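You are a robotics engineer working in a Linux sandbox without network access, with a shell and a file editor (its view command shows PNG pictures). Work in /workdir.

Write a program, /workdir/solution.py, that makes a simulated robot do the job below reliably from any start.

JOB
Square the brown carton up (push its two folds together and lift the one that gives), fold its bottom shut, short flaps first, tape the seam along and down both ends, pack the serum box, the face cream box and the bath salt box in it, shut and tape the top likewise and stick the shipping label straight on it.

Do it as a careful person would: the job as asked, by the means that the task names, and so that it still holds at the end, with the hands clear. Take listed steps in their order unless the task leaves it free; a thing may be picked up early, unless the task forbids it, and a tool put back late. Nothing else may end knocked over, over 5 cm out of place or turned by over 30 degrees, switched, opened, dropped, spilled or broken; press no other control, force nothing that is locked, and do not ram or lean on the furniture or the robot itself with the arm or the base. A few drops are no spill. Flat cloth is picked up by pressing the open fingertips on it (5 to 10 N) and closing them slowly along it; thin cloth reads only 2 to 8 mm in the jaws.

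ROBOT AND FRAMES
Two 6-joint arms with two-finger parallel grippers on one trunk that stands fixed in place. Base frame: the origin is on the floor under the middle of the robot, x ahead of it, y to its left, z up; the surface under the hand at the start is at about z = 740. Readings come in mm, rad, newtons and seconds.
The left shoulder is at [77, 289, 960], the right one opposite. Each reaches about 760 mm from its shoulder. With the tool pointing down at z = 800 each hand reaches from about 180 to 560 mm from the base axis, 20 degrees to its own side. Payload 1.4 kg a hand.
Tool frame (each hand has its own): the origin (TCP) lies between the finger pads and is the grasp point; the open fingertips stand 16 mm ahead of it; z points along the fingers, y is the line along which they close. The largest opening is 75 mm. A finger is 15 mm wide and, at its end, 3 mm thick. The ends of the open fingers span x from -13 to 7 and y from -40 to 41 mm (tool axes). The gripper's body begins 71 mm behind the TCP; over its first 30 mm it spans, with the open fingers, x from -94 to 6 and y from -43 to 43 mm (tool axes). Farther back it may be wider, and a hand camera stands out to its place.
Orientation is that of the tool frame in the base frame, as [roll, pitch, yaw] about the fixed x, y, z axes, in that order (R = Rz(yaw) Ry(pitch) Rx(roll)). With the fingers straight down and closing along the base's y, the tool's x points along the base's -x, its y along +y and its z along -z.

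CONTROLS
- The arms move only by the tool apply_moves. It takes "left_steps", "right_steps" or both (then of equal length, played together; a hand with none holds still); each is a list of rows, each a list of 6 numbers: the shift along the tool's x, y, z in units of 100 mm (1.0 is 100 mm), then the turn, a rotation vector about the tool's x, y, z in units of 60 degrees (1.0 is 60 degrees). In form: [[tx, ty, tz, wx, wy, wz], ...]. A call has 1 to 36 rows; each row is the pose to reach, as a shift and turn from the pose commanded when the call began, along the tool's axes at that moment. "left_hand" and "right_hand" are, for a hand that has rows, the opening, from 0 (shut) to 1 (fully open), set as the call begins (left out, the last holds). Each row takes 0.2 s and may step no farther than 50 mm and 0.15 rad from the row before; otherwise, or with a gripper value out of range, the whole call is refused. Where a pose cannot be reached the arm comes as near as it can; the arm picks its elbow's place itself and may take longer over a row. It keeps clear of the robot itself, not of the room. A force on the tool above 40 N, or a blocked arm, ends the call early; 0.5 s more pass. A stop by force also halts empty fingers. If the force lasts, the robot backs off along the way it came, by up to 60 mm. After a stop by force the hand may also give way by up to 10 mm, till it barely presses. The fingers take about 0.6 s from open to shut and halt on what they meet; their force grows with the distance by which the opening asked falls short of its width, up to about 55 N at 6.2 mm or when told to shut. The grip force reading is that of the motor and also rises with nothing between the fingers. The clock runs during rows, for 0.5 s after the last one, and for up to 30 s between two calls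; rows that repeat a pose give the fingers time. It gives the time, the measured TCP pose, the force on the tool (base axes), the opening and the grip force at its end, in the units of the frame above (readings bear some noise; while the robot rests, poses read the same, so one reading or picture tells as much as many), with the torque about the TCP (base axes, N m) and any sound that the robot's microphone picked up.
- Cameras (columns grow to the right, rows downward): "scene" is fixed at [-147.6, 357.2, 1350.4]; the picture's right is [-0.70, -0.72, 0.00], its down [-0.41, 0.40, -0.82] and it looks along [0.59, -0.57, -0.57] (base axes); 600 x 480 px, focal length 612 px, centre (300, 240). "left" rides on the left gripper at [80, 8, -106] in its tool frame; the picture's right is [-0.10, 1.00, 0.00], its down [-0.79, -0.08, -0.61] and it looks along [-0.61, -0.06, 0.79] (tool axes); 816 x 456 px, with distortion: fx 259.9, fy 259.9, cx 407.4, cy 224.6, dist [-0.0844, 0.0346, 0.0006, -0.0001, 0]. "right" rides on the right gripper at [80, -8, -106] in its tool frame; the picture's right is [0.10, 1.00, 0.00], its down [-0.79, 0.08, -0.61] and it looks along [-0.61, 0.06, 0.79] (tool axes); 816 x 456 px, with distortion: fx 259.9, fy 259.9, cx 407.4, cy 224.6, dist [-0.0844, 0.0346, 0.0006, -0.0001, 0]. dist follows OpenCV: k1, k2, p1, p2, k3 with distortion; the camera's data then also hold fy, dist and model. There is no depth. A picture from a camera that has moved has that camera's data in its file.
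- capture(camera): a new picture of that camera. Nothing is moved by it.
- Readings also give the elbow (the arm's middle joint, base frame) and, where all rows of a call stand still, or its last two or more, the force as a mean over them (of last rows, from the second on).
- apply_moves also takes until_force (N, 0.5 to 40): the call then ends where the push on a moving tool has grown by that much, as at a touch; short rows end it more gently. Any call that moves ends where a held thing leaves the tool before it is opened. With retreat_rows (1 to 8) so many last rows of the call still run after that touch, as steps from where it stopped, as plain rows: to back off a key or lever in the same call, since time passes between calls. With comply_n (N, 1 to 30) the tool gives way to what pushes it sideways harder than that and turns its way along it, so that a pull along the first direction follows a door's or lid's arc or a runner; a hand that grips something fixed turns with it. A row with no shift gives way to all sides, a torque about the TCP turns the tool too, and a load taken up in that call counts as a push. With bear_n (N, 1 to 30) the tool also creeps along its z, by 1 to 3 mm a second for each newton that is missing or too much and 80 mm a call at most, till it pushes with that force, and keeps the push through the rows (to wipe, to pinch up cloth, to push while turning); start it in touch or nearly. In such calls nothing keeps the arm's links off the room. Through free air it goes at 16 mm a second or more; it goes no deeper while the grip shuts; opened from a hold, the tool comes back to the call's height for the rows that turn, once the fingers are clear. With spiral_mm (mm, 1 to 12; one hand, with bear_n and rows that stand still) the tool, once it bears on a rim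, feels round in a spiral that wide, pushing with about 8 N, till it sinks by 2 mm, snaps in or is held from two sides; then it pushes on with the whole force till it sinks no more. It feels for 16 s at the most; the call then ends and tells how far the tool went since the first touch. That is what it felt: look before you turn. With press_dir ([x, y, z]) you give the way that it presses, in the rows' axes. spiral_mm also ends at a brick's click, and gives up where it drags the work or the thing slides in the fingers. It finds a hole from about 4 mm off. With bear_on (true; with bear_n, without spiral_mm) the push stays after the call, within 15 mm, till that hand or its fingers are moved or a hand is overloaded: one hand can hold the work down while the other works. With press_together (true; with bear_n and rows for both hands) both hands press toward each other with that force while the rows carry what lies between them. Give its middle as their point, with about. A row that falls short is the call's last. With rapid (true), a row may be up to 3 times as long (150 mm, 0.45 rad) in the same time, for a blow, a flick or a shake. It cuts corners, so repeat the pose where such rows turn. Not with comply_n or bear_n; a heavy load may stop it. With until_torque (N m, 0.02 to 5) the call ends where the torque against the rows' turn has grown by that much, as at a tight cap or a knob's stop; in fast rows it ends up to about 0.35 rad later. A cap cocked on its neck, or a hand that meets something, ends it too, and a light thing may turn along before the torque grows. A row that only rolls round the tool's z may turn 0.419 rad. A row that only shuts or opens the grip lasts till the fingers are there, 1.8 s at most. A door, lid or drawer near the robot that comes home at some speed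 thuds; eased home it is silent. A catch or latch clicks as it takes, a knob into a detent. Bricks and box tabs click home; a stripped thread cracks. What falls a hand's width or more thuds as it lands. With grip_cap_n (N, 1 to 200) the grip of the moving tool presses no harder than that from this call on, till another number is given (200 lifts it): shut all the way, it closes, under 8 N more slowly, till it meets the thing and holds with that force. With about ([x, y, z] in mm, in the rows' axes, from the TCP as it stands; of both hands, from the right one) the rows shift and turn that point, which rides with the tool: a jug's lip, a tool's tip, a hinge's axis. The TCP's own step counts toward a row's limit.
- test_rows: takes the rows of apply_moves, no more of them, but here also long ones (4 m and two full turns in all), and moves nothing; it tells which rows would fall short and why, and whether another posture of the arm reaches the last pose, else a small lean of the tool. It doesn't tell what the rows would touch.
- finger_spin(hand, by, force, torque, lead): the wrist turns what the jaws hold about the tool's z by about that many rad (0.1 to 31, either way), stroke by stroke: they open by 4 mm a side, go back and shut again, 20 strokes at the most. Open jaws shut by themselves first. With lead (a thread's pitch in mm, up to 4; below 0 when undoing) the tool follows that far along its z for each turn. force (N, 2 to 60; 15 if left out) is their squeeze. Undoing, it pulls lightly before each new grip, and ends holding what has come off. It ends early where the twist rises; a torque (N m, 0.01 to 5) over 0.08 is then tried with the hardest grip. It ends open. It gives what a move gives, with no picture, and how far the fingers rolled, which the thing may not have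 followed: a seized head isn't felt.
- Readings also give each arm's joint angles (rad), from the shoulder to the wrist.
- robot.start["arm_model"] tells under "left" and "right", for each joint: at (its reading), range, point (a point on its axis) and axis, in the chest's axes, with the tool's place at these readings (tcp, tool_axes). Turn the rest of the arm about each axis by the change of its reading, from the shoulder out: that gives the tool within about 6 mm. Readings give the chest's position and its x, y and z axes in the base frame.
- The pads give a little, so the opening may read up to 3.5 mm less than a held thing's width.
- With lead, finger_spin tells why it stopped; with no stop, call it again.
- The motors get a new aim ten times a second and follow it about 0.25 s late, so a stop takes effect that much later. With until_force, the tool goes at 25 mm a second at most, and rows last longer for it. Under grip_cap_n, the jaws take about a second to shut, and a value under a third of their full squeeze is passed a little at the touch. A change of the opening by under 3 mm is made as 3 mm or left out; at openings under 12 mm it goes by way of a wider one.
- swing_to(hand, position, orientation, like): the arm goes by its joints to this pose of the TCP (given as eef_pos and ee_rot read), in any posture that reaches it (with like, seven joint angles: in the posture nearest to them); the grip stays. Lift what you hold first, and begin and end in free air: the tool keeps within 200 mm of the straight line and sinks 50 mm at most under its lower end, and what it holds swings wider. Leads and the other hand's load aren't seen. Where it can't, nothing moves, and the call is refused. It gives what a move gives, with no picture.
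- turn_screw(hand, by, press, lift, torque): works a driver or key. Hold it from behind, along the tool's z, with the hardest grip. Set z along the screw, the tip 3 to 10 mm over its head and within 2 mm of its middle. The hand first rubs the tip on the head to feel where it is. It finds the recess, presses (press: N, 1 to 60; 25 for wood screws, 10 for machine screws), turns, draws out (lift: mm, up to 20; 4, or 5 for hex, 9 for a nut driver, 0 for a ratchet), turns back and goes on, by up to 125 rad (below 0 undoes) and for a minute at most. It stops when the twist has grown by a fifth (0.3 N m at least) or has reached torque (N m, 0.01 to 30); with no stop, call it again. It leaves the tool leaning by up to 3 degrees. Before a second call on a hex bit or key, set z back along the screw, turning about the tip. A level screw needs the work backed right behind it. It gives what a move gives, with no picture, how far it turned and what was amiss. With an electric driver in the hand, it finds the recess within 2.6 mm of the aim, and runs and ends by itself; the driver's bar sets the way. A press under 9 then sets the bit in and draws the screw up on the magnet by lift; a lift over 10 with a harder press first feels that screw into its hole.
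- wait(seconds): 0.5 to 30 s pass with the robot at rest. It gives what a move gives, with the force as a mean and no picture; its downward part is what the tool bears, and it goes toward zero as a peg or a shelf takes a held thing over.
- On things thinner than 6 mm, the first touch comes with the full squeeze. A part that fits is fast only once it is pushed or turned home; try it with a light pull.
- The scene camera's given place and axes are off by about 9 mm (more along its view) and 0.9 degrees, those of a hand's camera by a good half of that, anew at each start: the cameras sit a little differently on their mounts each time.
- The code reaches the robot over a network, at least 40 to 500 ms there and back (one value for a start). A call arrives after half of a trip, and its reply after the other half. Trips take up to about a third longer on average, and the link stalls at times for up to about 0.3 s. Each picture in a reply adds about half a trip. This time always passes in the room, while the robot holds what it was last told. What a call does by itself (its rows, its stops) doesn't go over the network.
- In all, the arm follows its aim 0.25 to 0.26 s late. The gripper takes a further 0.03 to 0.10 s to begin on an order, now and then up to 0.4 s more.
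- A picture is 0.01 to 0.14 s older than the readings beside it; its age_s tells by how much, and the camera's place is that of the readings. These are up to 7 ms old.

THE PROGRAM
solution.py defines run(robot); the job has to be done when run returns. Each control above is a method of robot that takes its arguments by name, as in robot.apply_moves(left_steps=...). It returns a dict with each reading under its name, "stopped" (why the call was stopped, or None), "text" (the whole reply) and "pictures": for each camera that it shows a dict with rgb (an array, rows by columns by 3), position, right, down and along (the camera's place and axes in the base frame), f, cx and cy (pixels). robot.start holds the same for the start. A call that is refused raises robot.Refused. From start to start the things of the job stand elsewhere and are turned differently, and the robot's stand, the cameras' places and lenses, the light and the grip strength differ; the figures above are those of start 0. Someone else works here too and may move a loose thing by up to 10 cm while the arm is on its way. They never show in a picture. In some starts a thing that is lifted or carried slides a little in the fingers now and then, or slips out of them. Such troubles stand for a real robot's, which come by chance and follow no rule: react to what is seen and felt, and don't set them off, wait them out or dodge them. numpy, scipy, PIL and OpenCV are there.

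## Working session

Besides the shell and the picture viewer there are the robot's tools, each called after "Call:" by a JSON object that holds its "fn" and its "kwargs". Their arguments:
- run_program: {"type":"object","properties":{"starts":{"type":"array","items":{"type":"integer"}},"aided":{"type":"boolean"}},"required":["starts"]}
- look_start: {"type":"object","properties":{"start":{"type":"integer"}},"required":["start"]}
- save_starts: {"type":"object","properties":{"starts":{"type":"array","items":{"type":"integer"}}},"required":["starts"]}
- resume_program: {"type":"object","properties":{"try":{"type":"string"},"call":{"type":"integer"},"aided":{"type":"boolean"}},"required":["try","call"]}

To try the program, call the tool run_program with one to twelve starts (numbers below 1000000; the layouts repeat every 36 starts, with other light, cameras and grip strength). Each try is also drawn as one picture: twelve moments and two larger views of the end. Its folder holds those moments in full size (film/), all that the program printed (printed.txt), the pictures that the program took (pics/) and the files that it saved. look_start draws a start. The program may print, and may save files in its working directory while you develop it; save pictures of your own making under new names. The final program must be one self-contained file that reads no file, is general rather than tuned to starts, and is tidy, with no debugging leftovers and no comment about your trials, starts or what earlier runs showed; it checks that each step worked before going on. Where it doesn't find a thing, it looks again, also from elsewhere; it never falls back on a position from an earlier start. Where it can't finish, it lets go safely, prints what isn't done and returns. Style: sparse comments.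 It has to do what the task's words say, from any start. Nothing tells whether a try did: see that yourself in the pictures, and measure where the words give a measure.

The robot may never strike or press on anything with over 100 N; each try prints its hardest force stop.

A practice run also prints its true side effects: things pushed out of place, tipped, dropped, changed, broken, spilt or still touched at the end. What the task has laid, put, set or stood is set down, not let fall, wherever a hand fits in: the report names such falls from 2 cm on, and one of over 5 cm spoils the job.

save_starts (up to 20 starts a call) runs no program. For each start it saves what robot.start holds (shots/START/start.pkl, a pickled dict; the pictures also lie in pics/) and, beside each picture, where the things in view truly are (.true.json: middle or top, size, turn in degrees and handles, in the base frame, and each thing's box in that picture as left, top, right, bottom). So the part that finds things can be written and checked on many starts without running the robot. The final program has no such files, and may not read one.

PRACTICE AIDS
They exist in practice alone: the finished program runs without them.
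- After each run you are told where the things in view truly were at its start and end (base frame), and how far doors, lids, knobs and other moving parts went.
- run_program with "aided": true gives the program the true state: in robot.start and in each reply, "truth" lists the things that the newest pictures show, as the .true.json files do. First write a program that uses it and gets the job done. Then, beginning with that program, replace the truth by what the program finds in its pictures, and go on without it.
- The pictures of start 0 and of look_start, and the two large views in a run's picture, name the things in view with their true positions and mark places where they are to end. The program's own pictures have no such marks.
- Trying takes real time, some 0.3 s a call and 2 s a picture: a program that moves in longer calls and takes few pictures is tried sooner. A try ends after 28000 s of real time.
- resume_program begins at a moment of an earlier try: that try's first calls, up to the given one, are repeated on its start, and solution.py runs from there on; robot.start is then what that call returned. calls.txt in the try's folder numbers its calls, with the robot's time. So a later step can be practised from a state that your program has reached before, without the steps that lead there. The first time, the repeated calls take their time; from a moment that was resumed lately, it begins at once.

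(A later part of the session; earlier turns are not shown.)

```bash
cd /workdir; ls; ls lib w; wc -l lib/*.py
```

```text
lib
old
pics
runs
shots
solution.py
src
start0
w
lib:
__pycache__
a_geom.py
b2_cam.py
b3_find.py
b4_carton.py
b5_look.py
b_motion.py
c_flaps.py
d_tape.py
dev.py
f_turn.py
g_pack.py
h_square.py
i_label.py
j_job.py

w:
__pycache__
a.png
b.png
ba.pkl
ba.py
c.png
cal19.py
crop.py
design.py
dry.py
dryA.txt
dryB.txt
dryall.sh
e1.py
e2.py
e3.py
e4.py
e5.py
e6.py
e7.py
ed.py
edgefit0.py
edges0.py
exp_cal.py
exp_label.py
exp_views.py
fg.py
fit.pkl
fit_left.pkl
fit_right.pkl
fiterr.py
fiterr2.py
fiterr3.py
flip1.py
flip2.py
gunreach.py
gunreach2.py
handv.py
kin0.py
last.sh
lay.py
layout0.pkl
layout1.pkl
layout11.pkl
layout17.pkl
layout22.pkl
layout23.pkl
layout3.pkl
layout30.pkl
layout32.pkl
layout4.pkl
layout6.pkl
layout9.pkl
lg.sh
lload.py
mask_left.png
mask_right.png
mem.txt
memlog.sh
mont.py
mount.py
offs.py
place1.py
place2.py
place3.py
place4.py
place5.py
place6.py
relay.py
sfm.pkl
sfm.py
showcl.py
sq.py
stiff.py
stiff2.py
stiff3.py
stub.py
t4.py
t_gun.py
t_kin.py
t_lay.py
t_list.py
t_long.py
t_mask.py
t_meet.py
t_show.py
t_spot.py
t_stand.py
t_tip.py
t_tip2.py
t_trk.py
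t_vp.py
tab.py
tab2.py
tcal.py
tfind.py
truecams.pkl
tsurvey.py
vload.py
zoom.py
   208 lib/a_geom.py
   197 lib/b2_cam.py
   245 lib/b3_find.py
   132 lib/b4_carton.py
   188 lib/b5_look.py
   307 lib/b_motion.py
   148 lib/c_flaps.py
   200 lib/d_tape.py
   132 lib/dev.py
   111 lib/f_turn.py
   163 lib/g_pack.py
   205 lib/h_square.py
    79 lib/i_label.py
    53 lib/j_job.py
  2368 total
```

```bash
cd /workdir; cat lib/a_geom.py lib/b_motion.py
```

```text
import contextlib
import copy
import itertools

import cv2
import numpy as np
from scipy.optimize import least_squares
from scipy.spatial.transform import Rotation

HANDS = ("left", "right")
OTHER = {"left": "right", "right": "left"}
SIDE = {"left": 1.0, "right": -1.0}
X, Y, Z = np.eye(3)
TABLE = 740.0


# ---------------------------------------------------------------- geometry

def unit(v):
    v = np.asarray(v, float)
    return v / np.linalg.norm(v, axis=-1, keepdims=True)


def dot(a, b):
    return (a * b).sum(-1)


def rot(axis, deg):
    v = unit(axis) * np.radians(np.asarray(deg, float))[..., None]
    return Rotation.from_rotvec(v.reshape(-1, 3)).as_matrix().reshape(v.shape[:-1] + (3, 3))


def rotvec(R):
    return Rotation.from_matrix(R.reshape(-1, 3, 3)).as_rotvec().reshape(R.shape[:-1])


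def pose(p=(0, 0, 0), R=np.eye(3)):
    p, R = np.asarray(p, float), np.asarray(R, float)
    T = np.zeros(np.broadcast_shapes(p.shape[:-1], R.shape[:-2]) + (4, 4))
    T[..., :3, :3], T[..., :3, 3], T[..., 3, 3] = R, p, 1.0
    return T


def inv(T):
    return np.linalg.inv(T)


def put(T, pts):
    return np.asarray(pts, float) @ T[:3, :3].T + T[:3, 3]


def spun(R, v):
    return (R[..., :3, :3] @ np.asarray(v, float)[..., None])[..., 0]


def frame(z, x):
    """Axes with the given z, and x as near to the given one as can be."""
    z = unit(z)
    x = unit(x - z * dot(np.asarray(x, float), z)[..., None])
    z = np.broadcast_to(z, x.shape)
    return np.stack([x, np.cross(z, x), z], -1)


def heading(deg):
    a = np.radians(deg)
    return np.stack([np.cos(a), np.sin(a), 0.0 * a], -1)


def bearing(v):
    return float(np.degrees(np.arctan2(v[1], v[0])))


def wrap(deg, period=360.0):
    return (deg + period / 2) % period - period / 2


def grid_of(*axes):
    return np.array(list(itertools.product(*axes)), float)


def shifted(T, d):
    return pose(T[..., :3, 3] + d, T[..., :3, :3])


def blend(A, B, s):
    R = A[:3, :3] @ Rotation.from_rotvec(s * rotvec(A[:3, :3].T @ B[:3, :3])).as_matrix()
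    return pose(A[:3, 3] + s * (B[:3, 3] - A[:3, 3]), R)


def apart(A, B):
    """Distance and angle between poses."""
    cos = ((A[..., :3, :3] * B[..., :3, :3]).sum((-1, -2)) - 1) / 2
    return np.linalg.norm(B[..., :3, 3] - A[..., :3, 3], axis=-1), np.arccos(np.clip(cos, -1, 1))


def orientations(axis, upto, step=12, rolls=20):
    """Tool orientations whose fingers lie within upto degrees of axis."""
    F = frame(axis, np.array([-1.0, 0.013, -0.7]))
    zs = [F[:, 2]]
    for t in np.radians(np.arange(step, upto + 1, step)):
        a = np.linspace(0, 2 * np.pi, max(4, int(2 * np.pi * np.sin(t) / np.radians(step))), endpoint=False)
        zs += list(np.c_[np.sin(t) * np.cos(a), np.sin(t) * np.sin(a), np.full(len(a), np.cos(t))] @ F.T)
    return (frame(np.array(zs), F[:, 0] + 0.01)[:, None] @ rot(Z, np.arange(0, 360, rolls))).reshape(-1, 3, 3)


# ---------------------------------------------------------------- the arm

Q_LO = np.array([-2.583, -1.536, 0.035, -1.536, 0.035, -2.059])
Q_HI = np.array([3.019, 2.059, 3.054, 1.536, 3.107, 2.059])
UPPER, FORE, FORE_BEND = 264.0, float(np.hypot(245.0, 60.0)), float(np.arctan2(60.0, 245.0))
WRIST, HAND_LEN, HAND_OFF = 74.0, 166.3, 44.0
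TIP = np.array([1.0, 0.0, 16.0])
TIP_CORNERS = np.array([[x, y, 16.0] for x in (7, -5) for y in (2, -2)])


def root(hand):
    return np.array([60.0, 300.0 * SIDE[hand], 960.0])


def nominal_mount(hand):
    return pose([79.5, 7.7 * SIDE[hand], -106.0], frame([-0.6092, -0.0597 * SIDE[hand], 0.7908], [-0.0975 * SIDE[hand], 0.9952, 0.0]))


def links(hand, q):
    """Points on the six joint axes, the axes, and the tool's pose."""
    s = SIDE[hand]
    q1, q2, q3, q4, q5, q6 = (np.asarray(q)[..., i, None] for i in range(6))
    e = np.cos(q1) * X - s * np.sin(q1) * Y
    n = np.cos(q1) * Y + s * np.sin(q1) * X
    along = lambda a: np.sin(a) * e + np.cos(a) * Z
    shoulder = root(hand) + 20.0 * e
    elbow = shoulder + UPPER * along(q2)
    wrist = elbow + FORE * along(q2 + q3 - FORE_BEND)
    d = along(q2 + q3 + q4)
    centre = wrist + WRIST * d
    b = s * (q5 - np.pi / 2)
    z, y0 = np.cos(b) * d + np.sin(b) * n, np.cos(b) * n - np.sin(b) * d
    k = np.cross(n, d)
    x = np.cos(q6) * k - s * np.sin(q6) * y0
    T = pose(centre + HAND_LEN * z + HAND_OFF * x, np.stack([x, np.cross(z, x), z], -1))
    points = np.stack([root(hand) + 0 * e, shoulder, elbow, wrist, centre, centre], -2)
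    return points, np.stack([-s * Z + 0 * e, n, n, n, -s * k, -s * z], -2), T


def fk(hand, q):
    return links(hand, q)[2]


def ik(hand, T):
    """Joint angles for a tool pose, and the reach to spare in units of 100 mm."""
    s = SIDE[hand]
    x, z = T[..., :3, 0], T[..., :3, 2]
    v = T[..., :3, 3] - HAND_LEN * z - HAND_OFF * x - root(hand)
    yaw = np.arctan2(v[..., 1], v[..., 0])
    e, n = heading(np.degrees(yaw)), heading(np.degrees(yaw) + 90)
    b = np.arcsin(np.clip(dot(z, n), -1, 1))
    a4 = np.arctan2(dot(z, e), z[..., 2]) % (2 * np.pi)
    d = np.sin(a4)[..., None] * e + np.cos(a4)[..., None] * Z
    r, h = dot(v, e) - 20.0 - WRIST * np.sin(a4), v[..., 2] - WRIST * np.cos(a4)
    reach = np.hypot(r, h)
    bend = np.arccos(np.clip((reach ** 2 - UPPER ** 2 - FORE ** 2) / (2 * UPPER * FORE), -1, 1))
    q2 = np.arctan2(r, h) - np.arctan2(FORE * np.sin(bend), UPPER + FORE * np.cos(bend))
    q3 = bend + FORE_BEND
    y0 = np.cos(b)[..., None] * n - np.sin(b)[..., None] * d
    roll = np.arctan2(dot(x, y0), dot(x, np.cross(y0, z)))
    return np.stack([-s * yaw, q2, q3, a4 - q2 - q3, np.pi / 2 + s * b, -s * roll], -1), (UPPER + FORE - 4.0 - reach) / 100.0


def hand_balls(opening):
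    """Spheres (x, y, z, radius) round the hand in its tool frame; the first four are the fingertips."""
    finger = [(7, 2, 16), (-5, 2, 16), (7, 6, -10), (-22, 6, -10), (8, 15, -32), (-42, 15, -28), (-66, 20, -39),
              (-92, 24, -45), (8, 25, -60), (-42, 25, -60), (-92, 24, -65)]
    balls = [(x, s * (opening / 2 + y), z, 0) for x, y, z in finger for s in (-1, 1)]
    balls += [(x, y, -85, 15) for x in (-8, -44, -80) for y in (-32, 0, 32)]
    balls += [(-44, 0, -120, 36), (-44, 0, -166, 46), (85, 0, -122, 24), (50, 0, -125, 9), (20, 0, -125, 9)]
    return np.array(balls, float)


def box(p, R, half):
    return pose(p, R), np.asarray(half, float)


def corners(T, half, more):
    """Points round a box that is widened by more."""
    return put(T, np.r_[grid_of((-1, 0, 1), (-1, 0, 1), (1,)), grid_of((-1, 1), (-1, 1), (-1,))] * (half + [more, more, 0]))


def box_gap(balls, T, half):
    d = np.abs((balls[..., :3] - T[:3, 3].astype(np.float32)) @ T[:3, :3].astype(np.float32)) - half.astype(np.float32)
    out = np.maximum(d, 0)
    return np.sqrt(np.einsum("...i,...i", out, out)) + np.minimum(np.maximum(np.maximum(d[..., 0], d[..., 1]), d[..., 2]), 0) - balls[..., 3]


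def clearance(balls, boxes):
    gap = np.full(balls.shape[:-2], 200.0)
    for T, half in boxes:
        gap = np.minimum(gap, box_gap(balls, T, half).min(-1))
    return gap


def ball_gap(A, B):
    a, b = A[..., :3] - np.float32([400, 0, 900]), B[..., :3] - np.float32([400, 0, 900])
    d2 = dot(a, a)[..., :, None] + dot(b, b)[..., None, :] - 2 * a @ np.swapaxes(b, -1, -2)
    return (np.sqrt(np.maximum(d2, 0)) - A[..., :, None, 3] - B[..., None, :, 3]).min((-1, -2))


TRUNK = [box([0, 0, 700], np.eye(3), [135, 360, 200])] + [box([60, y, 950], np.eye(3), [60, 60, 60]) for y in (-300, 300)]
TOP = [box([600, 0, TABLE - 50], np.eye(3), [450, 1200, 50])]
from a_geom import *
def trace(*a):  #D
    f = lambda w, i=0: w.arm.hand[0] + ':' + ','.join(f'{k[:4]}{m[i]:.1f}' for k, m in w.margins.items())  #D
    print('   ', *[f(x) if isinstance(x, Ways) else f(*x) if isinstance(x, tuple) and isinstance(x[0], Ways) else np.round(x, 1).tolist() if isinstance(x, (np.ndarray, float, np.floating)) else x for x in a], flush=True)  #D


# ---------------------------------------------------------------- moving

STIFFNESS = np.array([80.0, 80, 80, 10, 10, 10])
STICTION = np.array([.005, .012, .011, .010, .008, .007])
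NO_FORCE = np.zeros(3)


class Failed(Exception):
    pass


class Stopped(Failed):
    pass


class Moved(Failed):
    pass


class Arm:
    """One arm: its calibration, what it was told, and what it holds."""

    def __init__(self, hand):
        self.hand = hand
        self.base, self.offset, self.mount = np.eye(4), np.zeros(6), nominal_mount(hand)
        self.q = self.read = self.command = self.aim = None
        self.opening = self.width = 75.0
        self.push, self.play = NO_FORCE, np.zeros(6)
        self.wood = np.zeros(3, np.float32)
        self.release()

    def hold(self, balls, weight=0.0, centre=NO_FORCE, lever=NO_FORCE):
        self.held, self.weight, self.centre, self.lever = balls, weight, centre, lever

    def release(self):
        self.hold(np.zeros((0, 4)))

    def tool(self, q):
        return self.base @ fk(self.hand, q + self.offset)

    @property
    def at(self):
        return self.tool(self.q)

    @property
    def goal(self):
        return self.tool(self.aim)

    def solve(self, T):
        """Joint readings for a true tool pose, and their least distance to a limit."""
        q, spare = ik(self.hand, inv(self.base) @ T)
        q = q - self.offset
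        return q, np.minimum(np.minimum(q - Q_LO, Q_HI - q).min(-1), 3 * spare)

    def balls(self, q, opening=None):
        """Spheres round the hand, what it holds and, last of all, five along the forearm."""
        points, _, T = links(self.hand, q + self.offset)
        B = np.r_[hand_balls(self.width if opening is None else opening), self.held]
        k = np.linspace(0, 1, 5)[:, None]
        P = np.concatenate([B[:, :3] @ np.swapaxes(T[..., :3, :3], -1, -2) + T[..., None, :3, 3],
                            points[..., 3:4, :] * (1 - k) + points[..., 2:3, :] * k], -2)
        radii = np.broadcast_to(np.r_[B[:, 3], 46, 38, 38, 45, 55][:, None], P.shape[:-1] + (1,))
        return np.concatenate([put(self.base, P), radii], -1).astype(np.float32)

    def lag(self, q, force):
        """How far the soft joints give under a force of the tool and the weight that it carries."""
        points, axes, T = links(self.hand, q)
        torque = np.cross(axes, (put(T, self.lever) - points) / 1000) @ force
        return (torque + self.weight * np.cross(axes, (put(T, self.centre) - points) / 1000)[:, 2]) / STIFFNESS

    def order(self, q, force):
        self.play = np.clip(self.play + 1.5 * (q - self.aim), -STICTION, STICTION)
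        self.aim, self.push = q, force
        return fk(self.hand, np.clip(q + self.play + self.lag(q, force), Q_LO + .01, Q_HI - .01))

    def exerted(self):
        """The force of the tool, by how far the joints trail their command."""
        idle = self.lag(self.q, NO_FORCE)
        J = np.array([self.lag(self.q, e) - idle for e in np.eye(3)]).T
        return np.linalg.lstsq(J, ik(self.hand, self.command)[0] - self.q - self.play - idle, rcond=None)[0]


class Ways:
    """Candidate tool paths (candidates x keys) of one arm, scored by their worst margin; 1 is ample."""

    def __init__(self, arm, T, opening=0.0, count=600):
        q, room = arm.solve(T)
        keep = np.argsort(-room.min(1))[:max(int((room.min(1) > 0.08).sum()), 10)]
        self.arm, self.T, self.index, self.count = arm, T[keep], keep, count
        self.balls = arm.balls(q[keep], opening)
        self.margins = {"reach": room[keep].min(1) / 0.25, "trunk": clearance(self.balls[..., :-3, :], TRUNK).min(1) / 25}
        self.bonus = -0.12 * np.abs(q[keep, 0] - arm.aim).max(-1)

    def clear(self, name, boxes, mm, keys=slice(None), first=0):
        self.margins[name] = clearance(self.balls[:, keys, first:], boxes).min(1) / mm
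        return self.prune()

    def slope(self, touched, keys, give=0.0):
        """The fingers have to stand off what their tips touch."""
        far = np.minimum(np.linalg.norm(hand_balls(0)[4:, :3] - TIP, axis=1), 70)
        gaps = [box_gap(self.balls[:, k, 4:4 + len(far)], *b) / far for k, b in zip(keys, touched)]
        self.margins["slope"] = (np.min(gaps, (0, 2)) + give) / 0.25
        return self.prune()

    def score(self):
        M = np.array(list(self.margins.values()))
        return np.minimum(M.min(0), 1.3) + 0.2 * np.minimum(M, 2).mean(0) + self.bonus

    def prune(self, count=None):
        keep = np.argsort(-self.score())[:count or self.count]
        self.T, self.balls, self.index, self.bonus = self.T[keep], self.balls[keep], self.index[keep], self.bonus[keep]
        self.margins = {k: m[keep] for k, m in self.margins.items()}
        return self

    def margin(self, i=0):
        return np.min([m[i] for m in self.margins.values()], 0)

    def by_group(self, groups, size):
        """The best margin in each group of size candidates."""
        best = np.full(groups, -9.0)
        np.maximum.at(best, self.index // size, self.margin(slice(None)))
        return best

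    def best(self):
        trace('way', self.arm.hand, self)  #D
        if self.margin() < 0:
            raise Failed("the hand cannot get there")
        return list(self.T[0])


def best_pair(a, b, keys=(-1,)):
    """The best two ways of the two arms that keep apart."""
    ia, ib = (np.unique(np.geomspace(1, len(w.T), 36).astype(int) - 1) for w in (a, b))
    A, B = (w.balls[i][:, [min(k, w.T.shape[1] - 1) for k in keys], ::2] for w, i in ((a, ia), (b, ib)))
    gap = np.array([ball_gap(one, B).min(1) for one in A])
    sa, sb = a.score()[ia][:, None], b.score()[ib][None]
    i, j = np.unravel_index(np.argmax(np.minimum(np.minimum(sa, sb), (gap - 15) / 22) + 0.3 * (sa + sb)), gap.shape)
    trace('pair', round(float(gap[i, j])), (a, ia[i]), (b, ib[j]))  #D
    if min(a.margin(ia[i]), b.margin(ib[j]), gap[i, j]) < 0:
        raise Failed("the hands cannot get there")
    return a.T[ia[i]], b.T[ib[j]]


POINTING = orientations(-Z, 96)


def fingertip_paths(points, normals, turns=None, facing=0.15):
    """Poses of shut fingers whose tips touch a surface at the points, in all orientations that face it."""
    R = POINTING[:, None] if turns is None else (turns[:, None] @ POINTING[None, :, None]).reshape(-1, len(points), 3, 3)
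    R = np.broadcast_to(R, (len(R), len(points), 3, 3))
    R = R[(dot(R[..., 2], normals) < -facing).all(1)]
    return touching(points, normals, R)


def touching(points, normals, R):
    tips = TIP_CORNERS @ np.swapaxes(R, -1, -2)
    middle = tips.mean(-2)
    sunk = dot(tips, normals[..., None, :]).min(-1) - dot(middle, normals)
    return pose(points - middle - sunk[..., None] * normals, R)


def resting_pose(hand):
    return pose([300, 380 * SIDE[hand], 980], frame([0.2, 0, -1], -X))


class Mover:
    def __init__(self, robot):
        self.robot, self.heard = robot, ""
        self.arms = {h: Arm(h) for h in HANDS}
        self.left, self.right = self.arms["left"], self.arms["right"]
        self.rng = np.random.default_rng(0)
        self.note(robot.start)
        for arm in self.arms.values():
            arm.command, arm.aim = arm.read, arm.q

    def note(self, reply):
        for h, arm in self.arms.items():
            if h + "_eef_pos" in reply:
                arm.read = pose(reply[h + "_eef_pos"], Rotation.from_euler("xyz", reply[h + "_ee_rot"]).as_matrix())
                arm.q, arm.opening = np.delete(reply[h + "_joint angles"], 2), reply[h + "_opening"]
        return reply

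    def call(self, name, **args):
        return self.note(getattr(self.robot, name)(**args))

    def play(self, paths, grips=None, hold=0, fast=False, **options):
        """Runs lists of (joint readings, force) as rows."""
        grips = grips or {}
        paths = {h: paths.get(h) or [(self.arms[h].aim, self.arms[h].push)] for h in {*paths, *grips}}
        count = max(map(len, paths.values())) + hold
        raw = {h: [self.arms[h].command] + [self.arms[h].order(*p[min(i, len(p) - 1)]) for i in range(count)]
               for h, p in paths.items()}
        limit = np.array([49.0, 0.148]) * (3 if fast else 1)
        rows = {h: [] for h in raw}
        for i in range(count):
            parts = int(max(np.max(apart(p[i], p[i + 1]) / limit) for p in raw.values())) + 1
            for h, p in raw.items():
                rows[h] += [blend(p[i], p[i + 1], (j + 1) / parts) for j in range(parts)]
        if fast:
            options["rapid"] = True
        for first in range(0, len(next(iter(rows.values()))), 36):
            args = dict(options)
            for h, p in rows.items():
                arm, part = self.arms[h], p[first:first + 36]
                D = inv(arm.command) @ np.array(part)
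                args[h + "_steps"] = np.c_[D[:, :3, 3] / 100, rotvec(D[:, :3, :3]) / (np.pi / 3)].tolist()
                arm.command = part[-1]
                if h in grips and not first:
                    args[h + "_hand"], arm.width = grips[h] / 75.0, grips[h]
            reply = self.call("apply_moves", **args)
            self.heard += "".join(line for line in reply["text"].splitlines() if line.startswith("heard"))
            if reply["stopped"] or "out of reach" in reply["text"]:
                for h in rows:
                    self.settle(self.arms[h])
                raise Stopped(reply["stopped"] or "a pose is out of reach")

    def settle(self, arm):
        """After a call that was cut short, sets the arm's command to where it stands."""
        arm.command, arm.aim, arm.push, arm.play = arm.read, arm.q, NO_FORCE, np.zeros(6)
        try:
            self.call("swing_to", hand=arm.hand, position=arm.read[:3, 3].tolist(), like=np.insert(arm.q, 2, 0.0).tolist(),
                      orientation=Rotation.from_matrix(arm.read[:3, :3]).as_euler("xyz").tolist())
        except self.robot.Refused:
            pass

    def go(self, mm=35.0, rad=0.12, rows=1, grips=None, hold=0, options=None, **goals):
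        """Straight moves, in step for both hands, through lists of poses or of (pose, force)."""
        legs = {}
        for h, G in goals.items():
            G = [g if isinstance(g, tuple) else (g, NO_FORCE) for g in (G if isinstance(G, list) else [G])]
            legs[h] = [(self.arms[h].goal, self.arms[h].push)] + G
        paths = {h: [] for h in legs}
        for i in range(max(map(len, legs.values()), default=1) - 1):
            moving = {h: L[i:i + 2] for h, L in legs.items() if i + 1 < len(L)}
            n = max([rows] + [int(np.ceil(np.max(apart(a[0], b[0]) / np.array([mm, rad])))) for a, b in moving.values()])
            for h, ((A, f), (B, g)) in moving.items():
                for s in np.arange(1, n + 1) / n:
                    paths[h].append((self.arms[h].solve(blend(A, B, s))[0], f + (g - f) * s))
        self.play(paths, grips, hold, **(options or {}))

    def curve(self, arm, goal, boxes, other, opening, margin=25.0):
        """A joint-space curve to goal that keeps off the boxes and the other arm, and how badly it fails to."""
        s = np.linspace(0, 1, 25)[:, None]
        line, bows = arm.aim + s * (goal - arm.aim), np.c_[3 * s * (1 - s) ** 2, 3 * s * s * (1 - s)]

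        def gaps(Q):
            B = arm.balls(Q, opening)
            gap = np.minimum(clearance(B, boxes), clearance(B[..., :-3, :], TRUNK))
            return B, gap if other is None else np.minimum(gap, ball_gap(B, other) - 35)

        ends, end_gaps = gaps(line[[0, -1]])

        def cost(bend):
            Q = np.clip(line + bows @ bend, np.minimum(Q_LO + .05, line), np.maximum(Q_HI - .05, line))
            Q[..., 2] = np.maximum(Q[..., 2], np.minimum(0.55, line[:, 2]))
            B, gap = gaps(Q)
            away = [np.linalg.norm(B[..., ::6, :3] - e[::6, :3], axis=-1).min(-1) for e in ends]
            need = np.minimum(margin, np.minimum(end_gaps[0] + 0.15 * away[0], end_gaps[1] + 0.15 * away[1]) - 2)
            T = fk(arm.hand, Q)
            mm, rad = apart(T[..., 1:, :, :], T[..., :-1, :, :])
            short = np.maximum(need - gap, 0)
            return np.maximum(mm / 45, rad / 0.14).sum(-1) + short.sum(-1) + 2 * short.max(-1), short.max(-1), Q

        best = [c[0] for c in cost(np.zeros((1, 2, 6)))]
        for attempt in range(4):
            if best[1] < 4 + 2 * attempt:
                break
            mean, spread = np.zeros((2, 6)), np.full((2, 6), 0.3 + 0.15 * attempt)
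            for _ in range(7):
                bend = mean + spread * self.rng.standard_normal((40, 2, 6))
                bend[0] = mean
                total, short, Q = cost(bend)
                elite = np.argsort(total)[:6]
                mean, spread = bend[elite].mean(0), 0.5 * spread + 0.4 * bend[elite].std(0)
                if total[elite[0]] < best[0]:
                    best = [total[elite[0]], short[elite[0]], Q[elite[0]]]
        return best[2], best[1]

    def travel(self, boxes, grips=None, speed=1.0, **goals):
        """Free moves round the obstacles, of both hands at once where they can pass each other."""
        grips = grips or {}
        wide = {h: max(arm.width, grips.get(h, 0)) for h, arm in self.arms.items()}
        goal = {h: self.arms[h].solve(T)[0] for h, T in goals.items()}
        shape = lambda h, q: self.arms[h].balls(q, wide[h])
        if len(goal) == 2:
            plan = {h: self.curve(self.arms[h], goal[h], boxes, None, wide[h]) for h in HANDS}
            gap = ball_gap(*(shape(h, plan[h][0]) for h in HANDS))
            if gap.min() < min(58, gap[0] - 2, gap[-1] - 2):
                first = max(HANDS, key=lambda h: ball_gap(shape(h, plan[h][0]), shape(OTHER[h], self.arms[OTHER[h]].aim)).min())
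                for h in (first, OTHER[first]):
                    self.travel(boxes, {k: v for k, v in grips.items() if k == h}, speed, **{h: goals[h]})
                return
        else:
            plan = {h: self.curve(self.arms[h], goal[h], boxes, shape(OTHER[h], self.arms[OTHER[h]].aim), wide[h]) for h in goal}
        if max(short for _, short in plan.values()) > 18:
            raise Failed("no free way for the arm")
        steps = [apart(T[1:], T[:-1]) for T in (fk(h, Q) for h, (Q, _) in plan.items())]
        time = np.r_[0, np.cumsum(np.max([np.maximum(mm / 45, rad / 0.135) for mm, rad in steps], 0) / speed + 1e-6)]
        when = np.linspace(0, time[-1], int(time[-1]) + 2)[1:]
        paths = {h: [(q, NO_FORCE) for q in np.array([np.interp(when, time, c) for c in Q.T]).T] for h, (Q, _) in plan.items()}
        self.play(paths, grips, fast=speed > 1)
```

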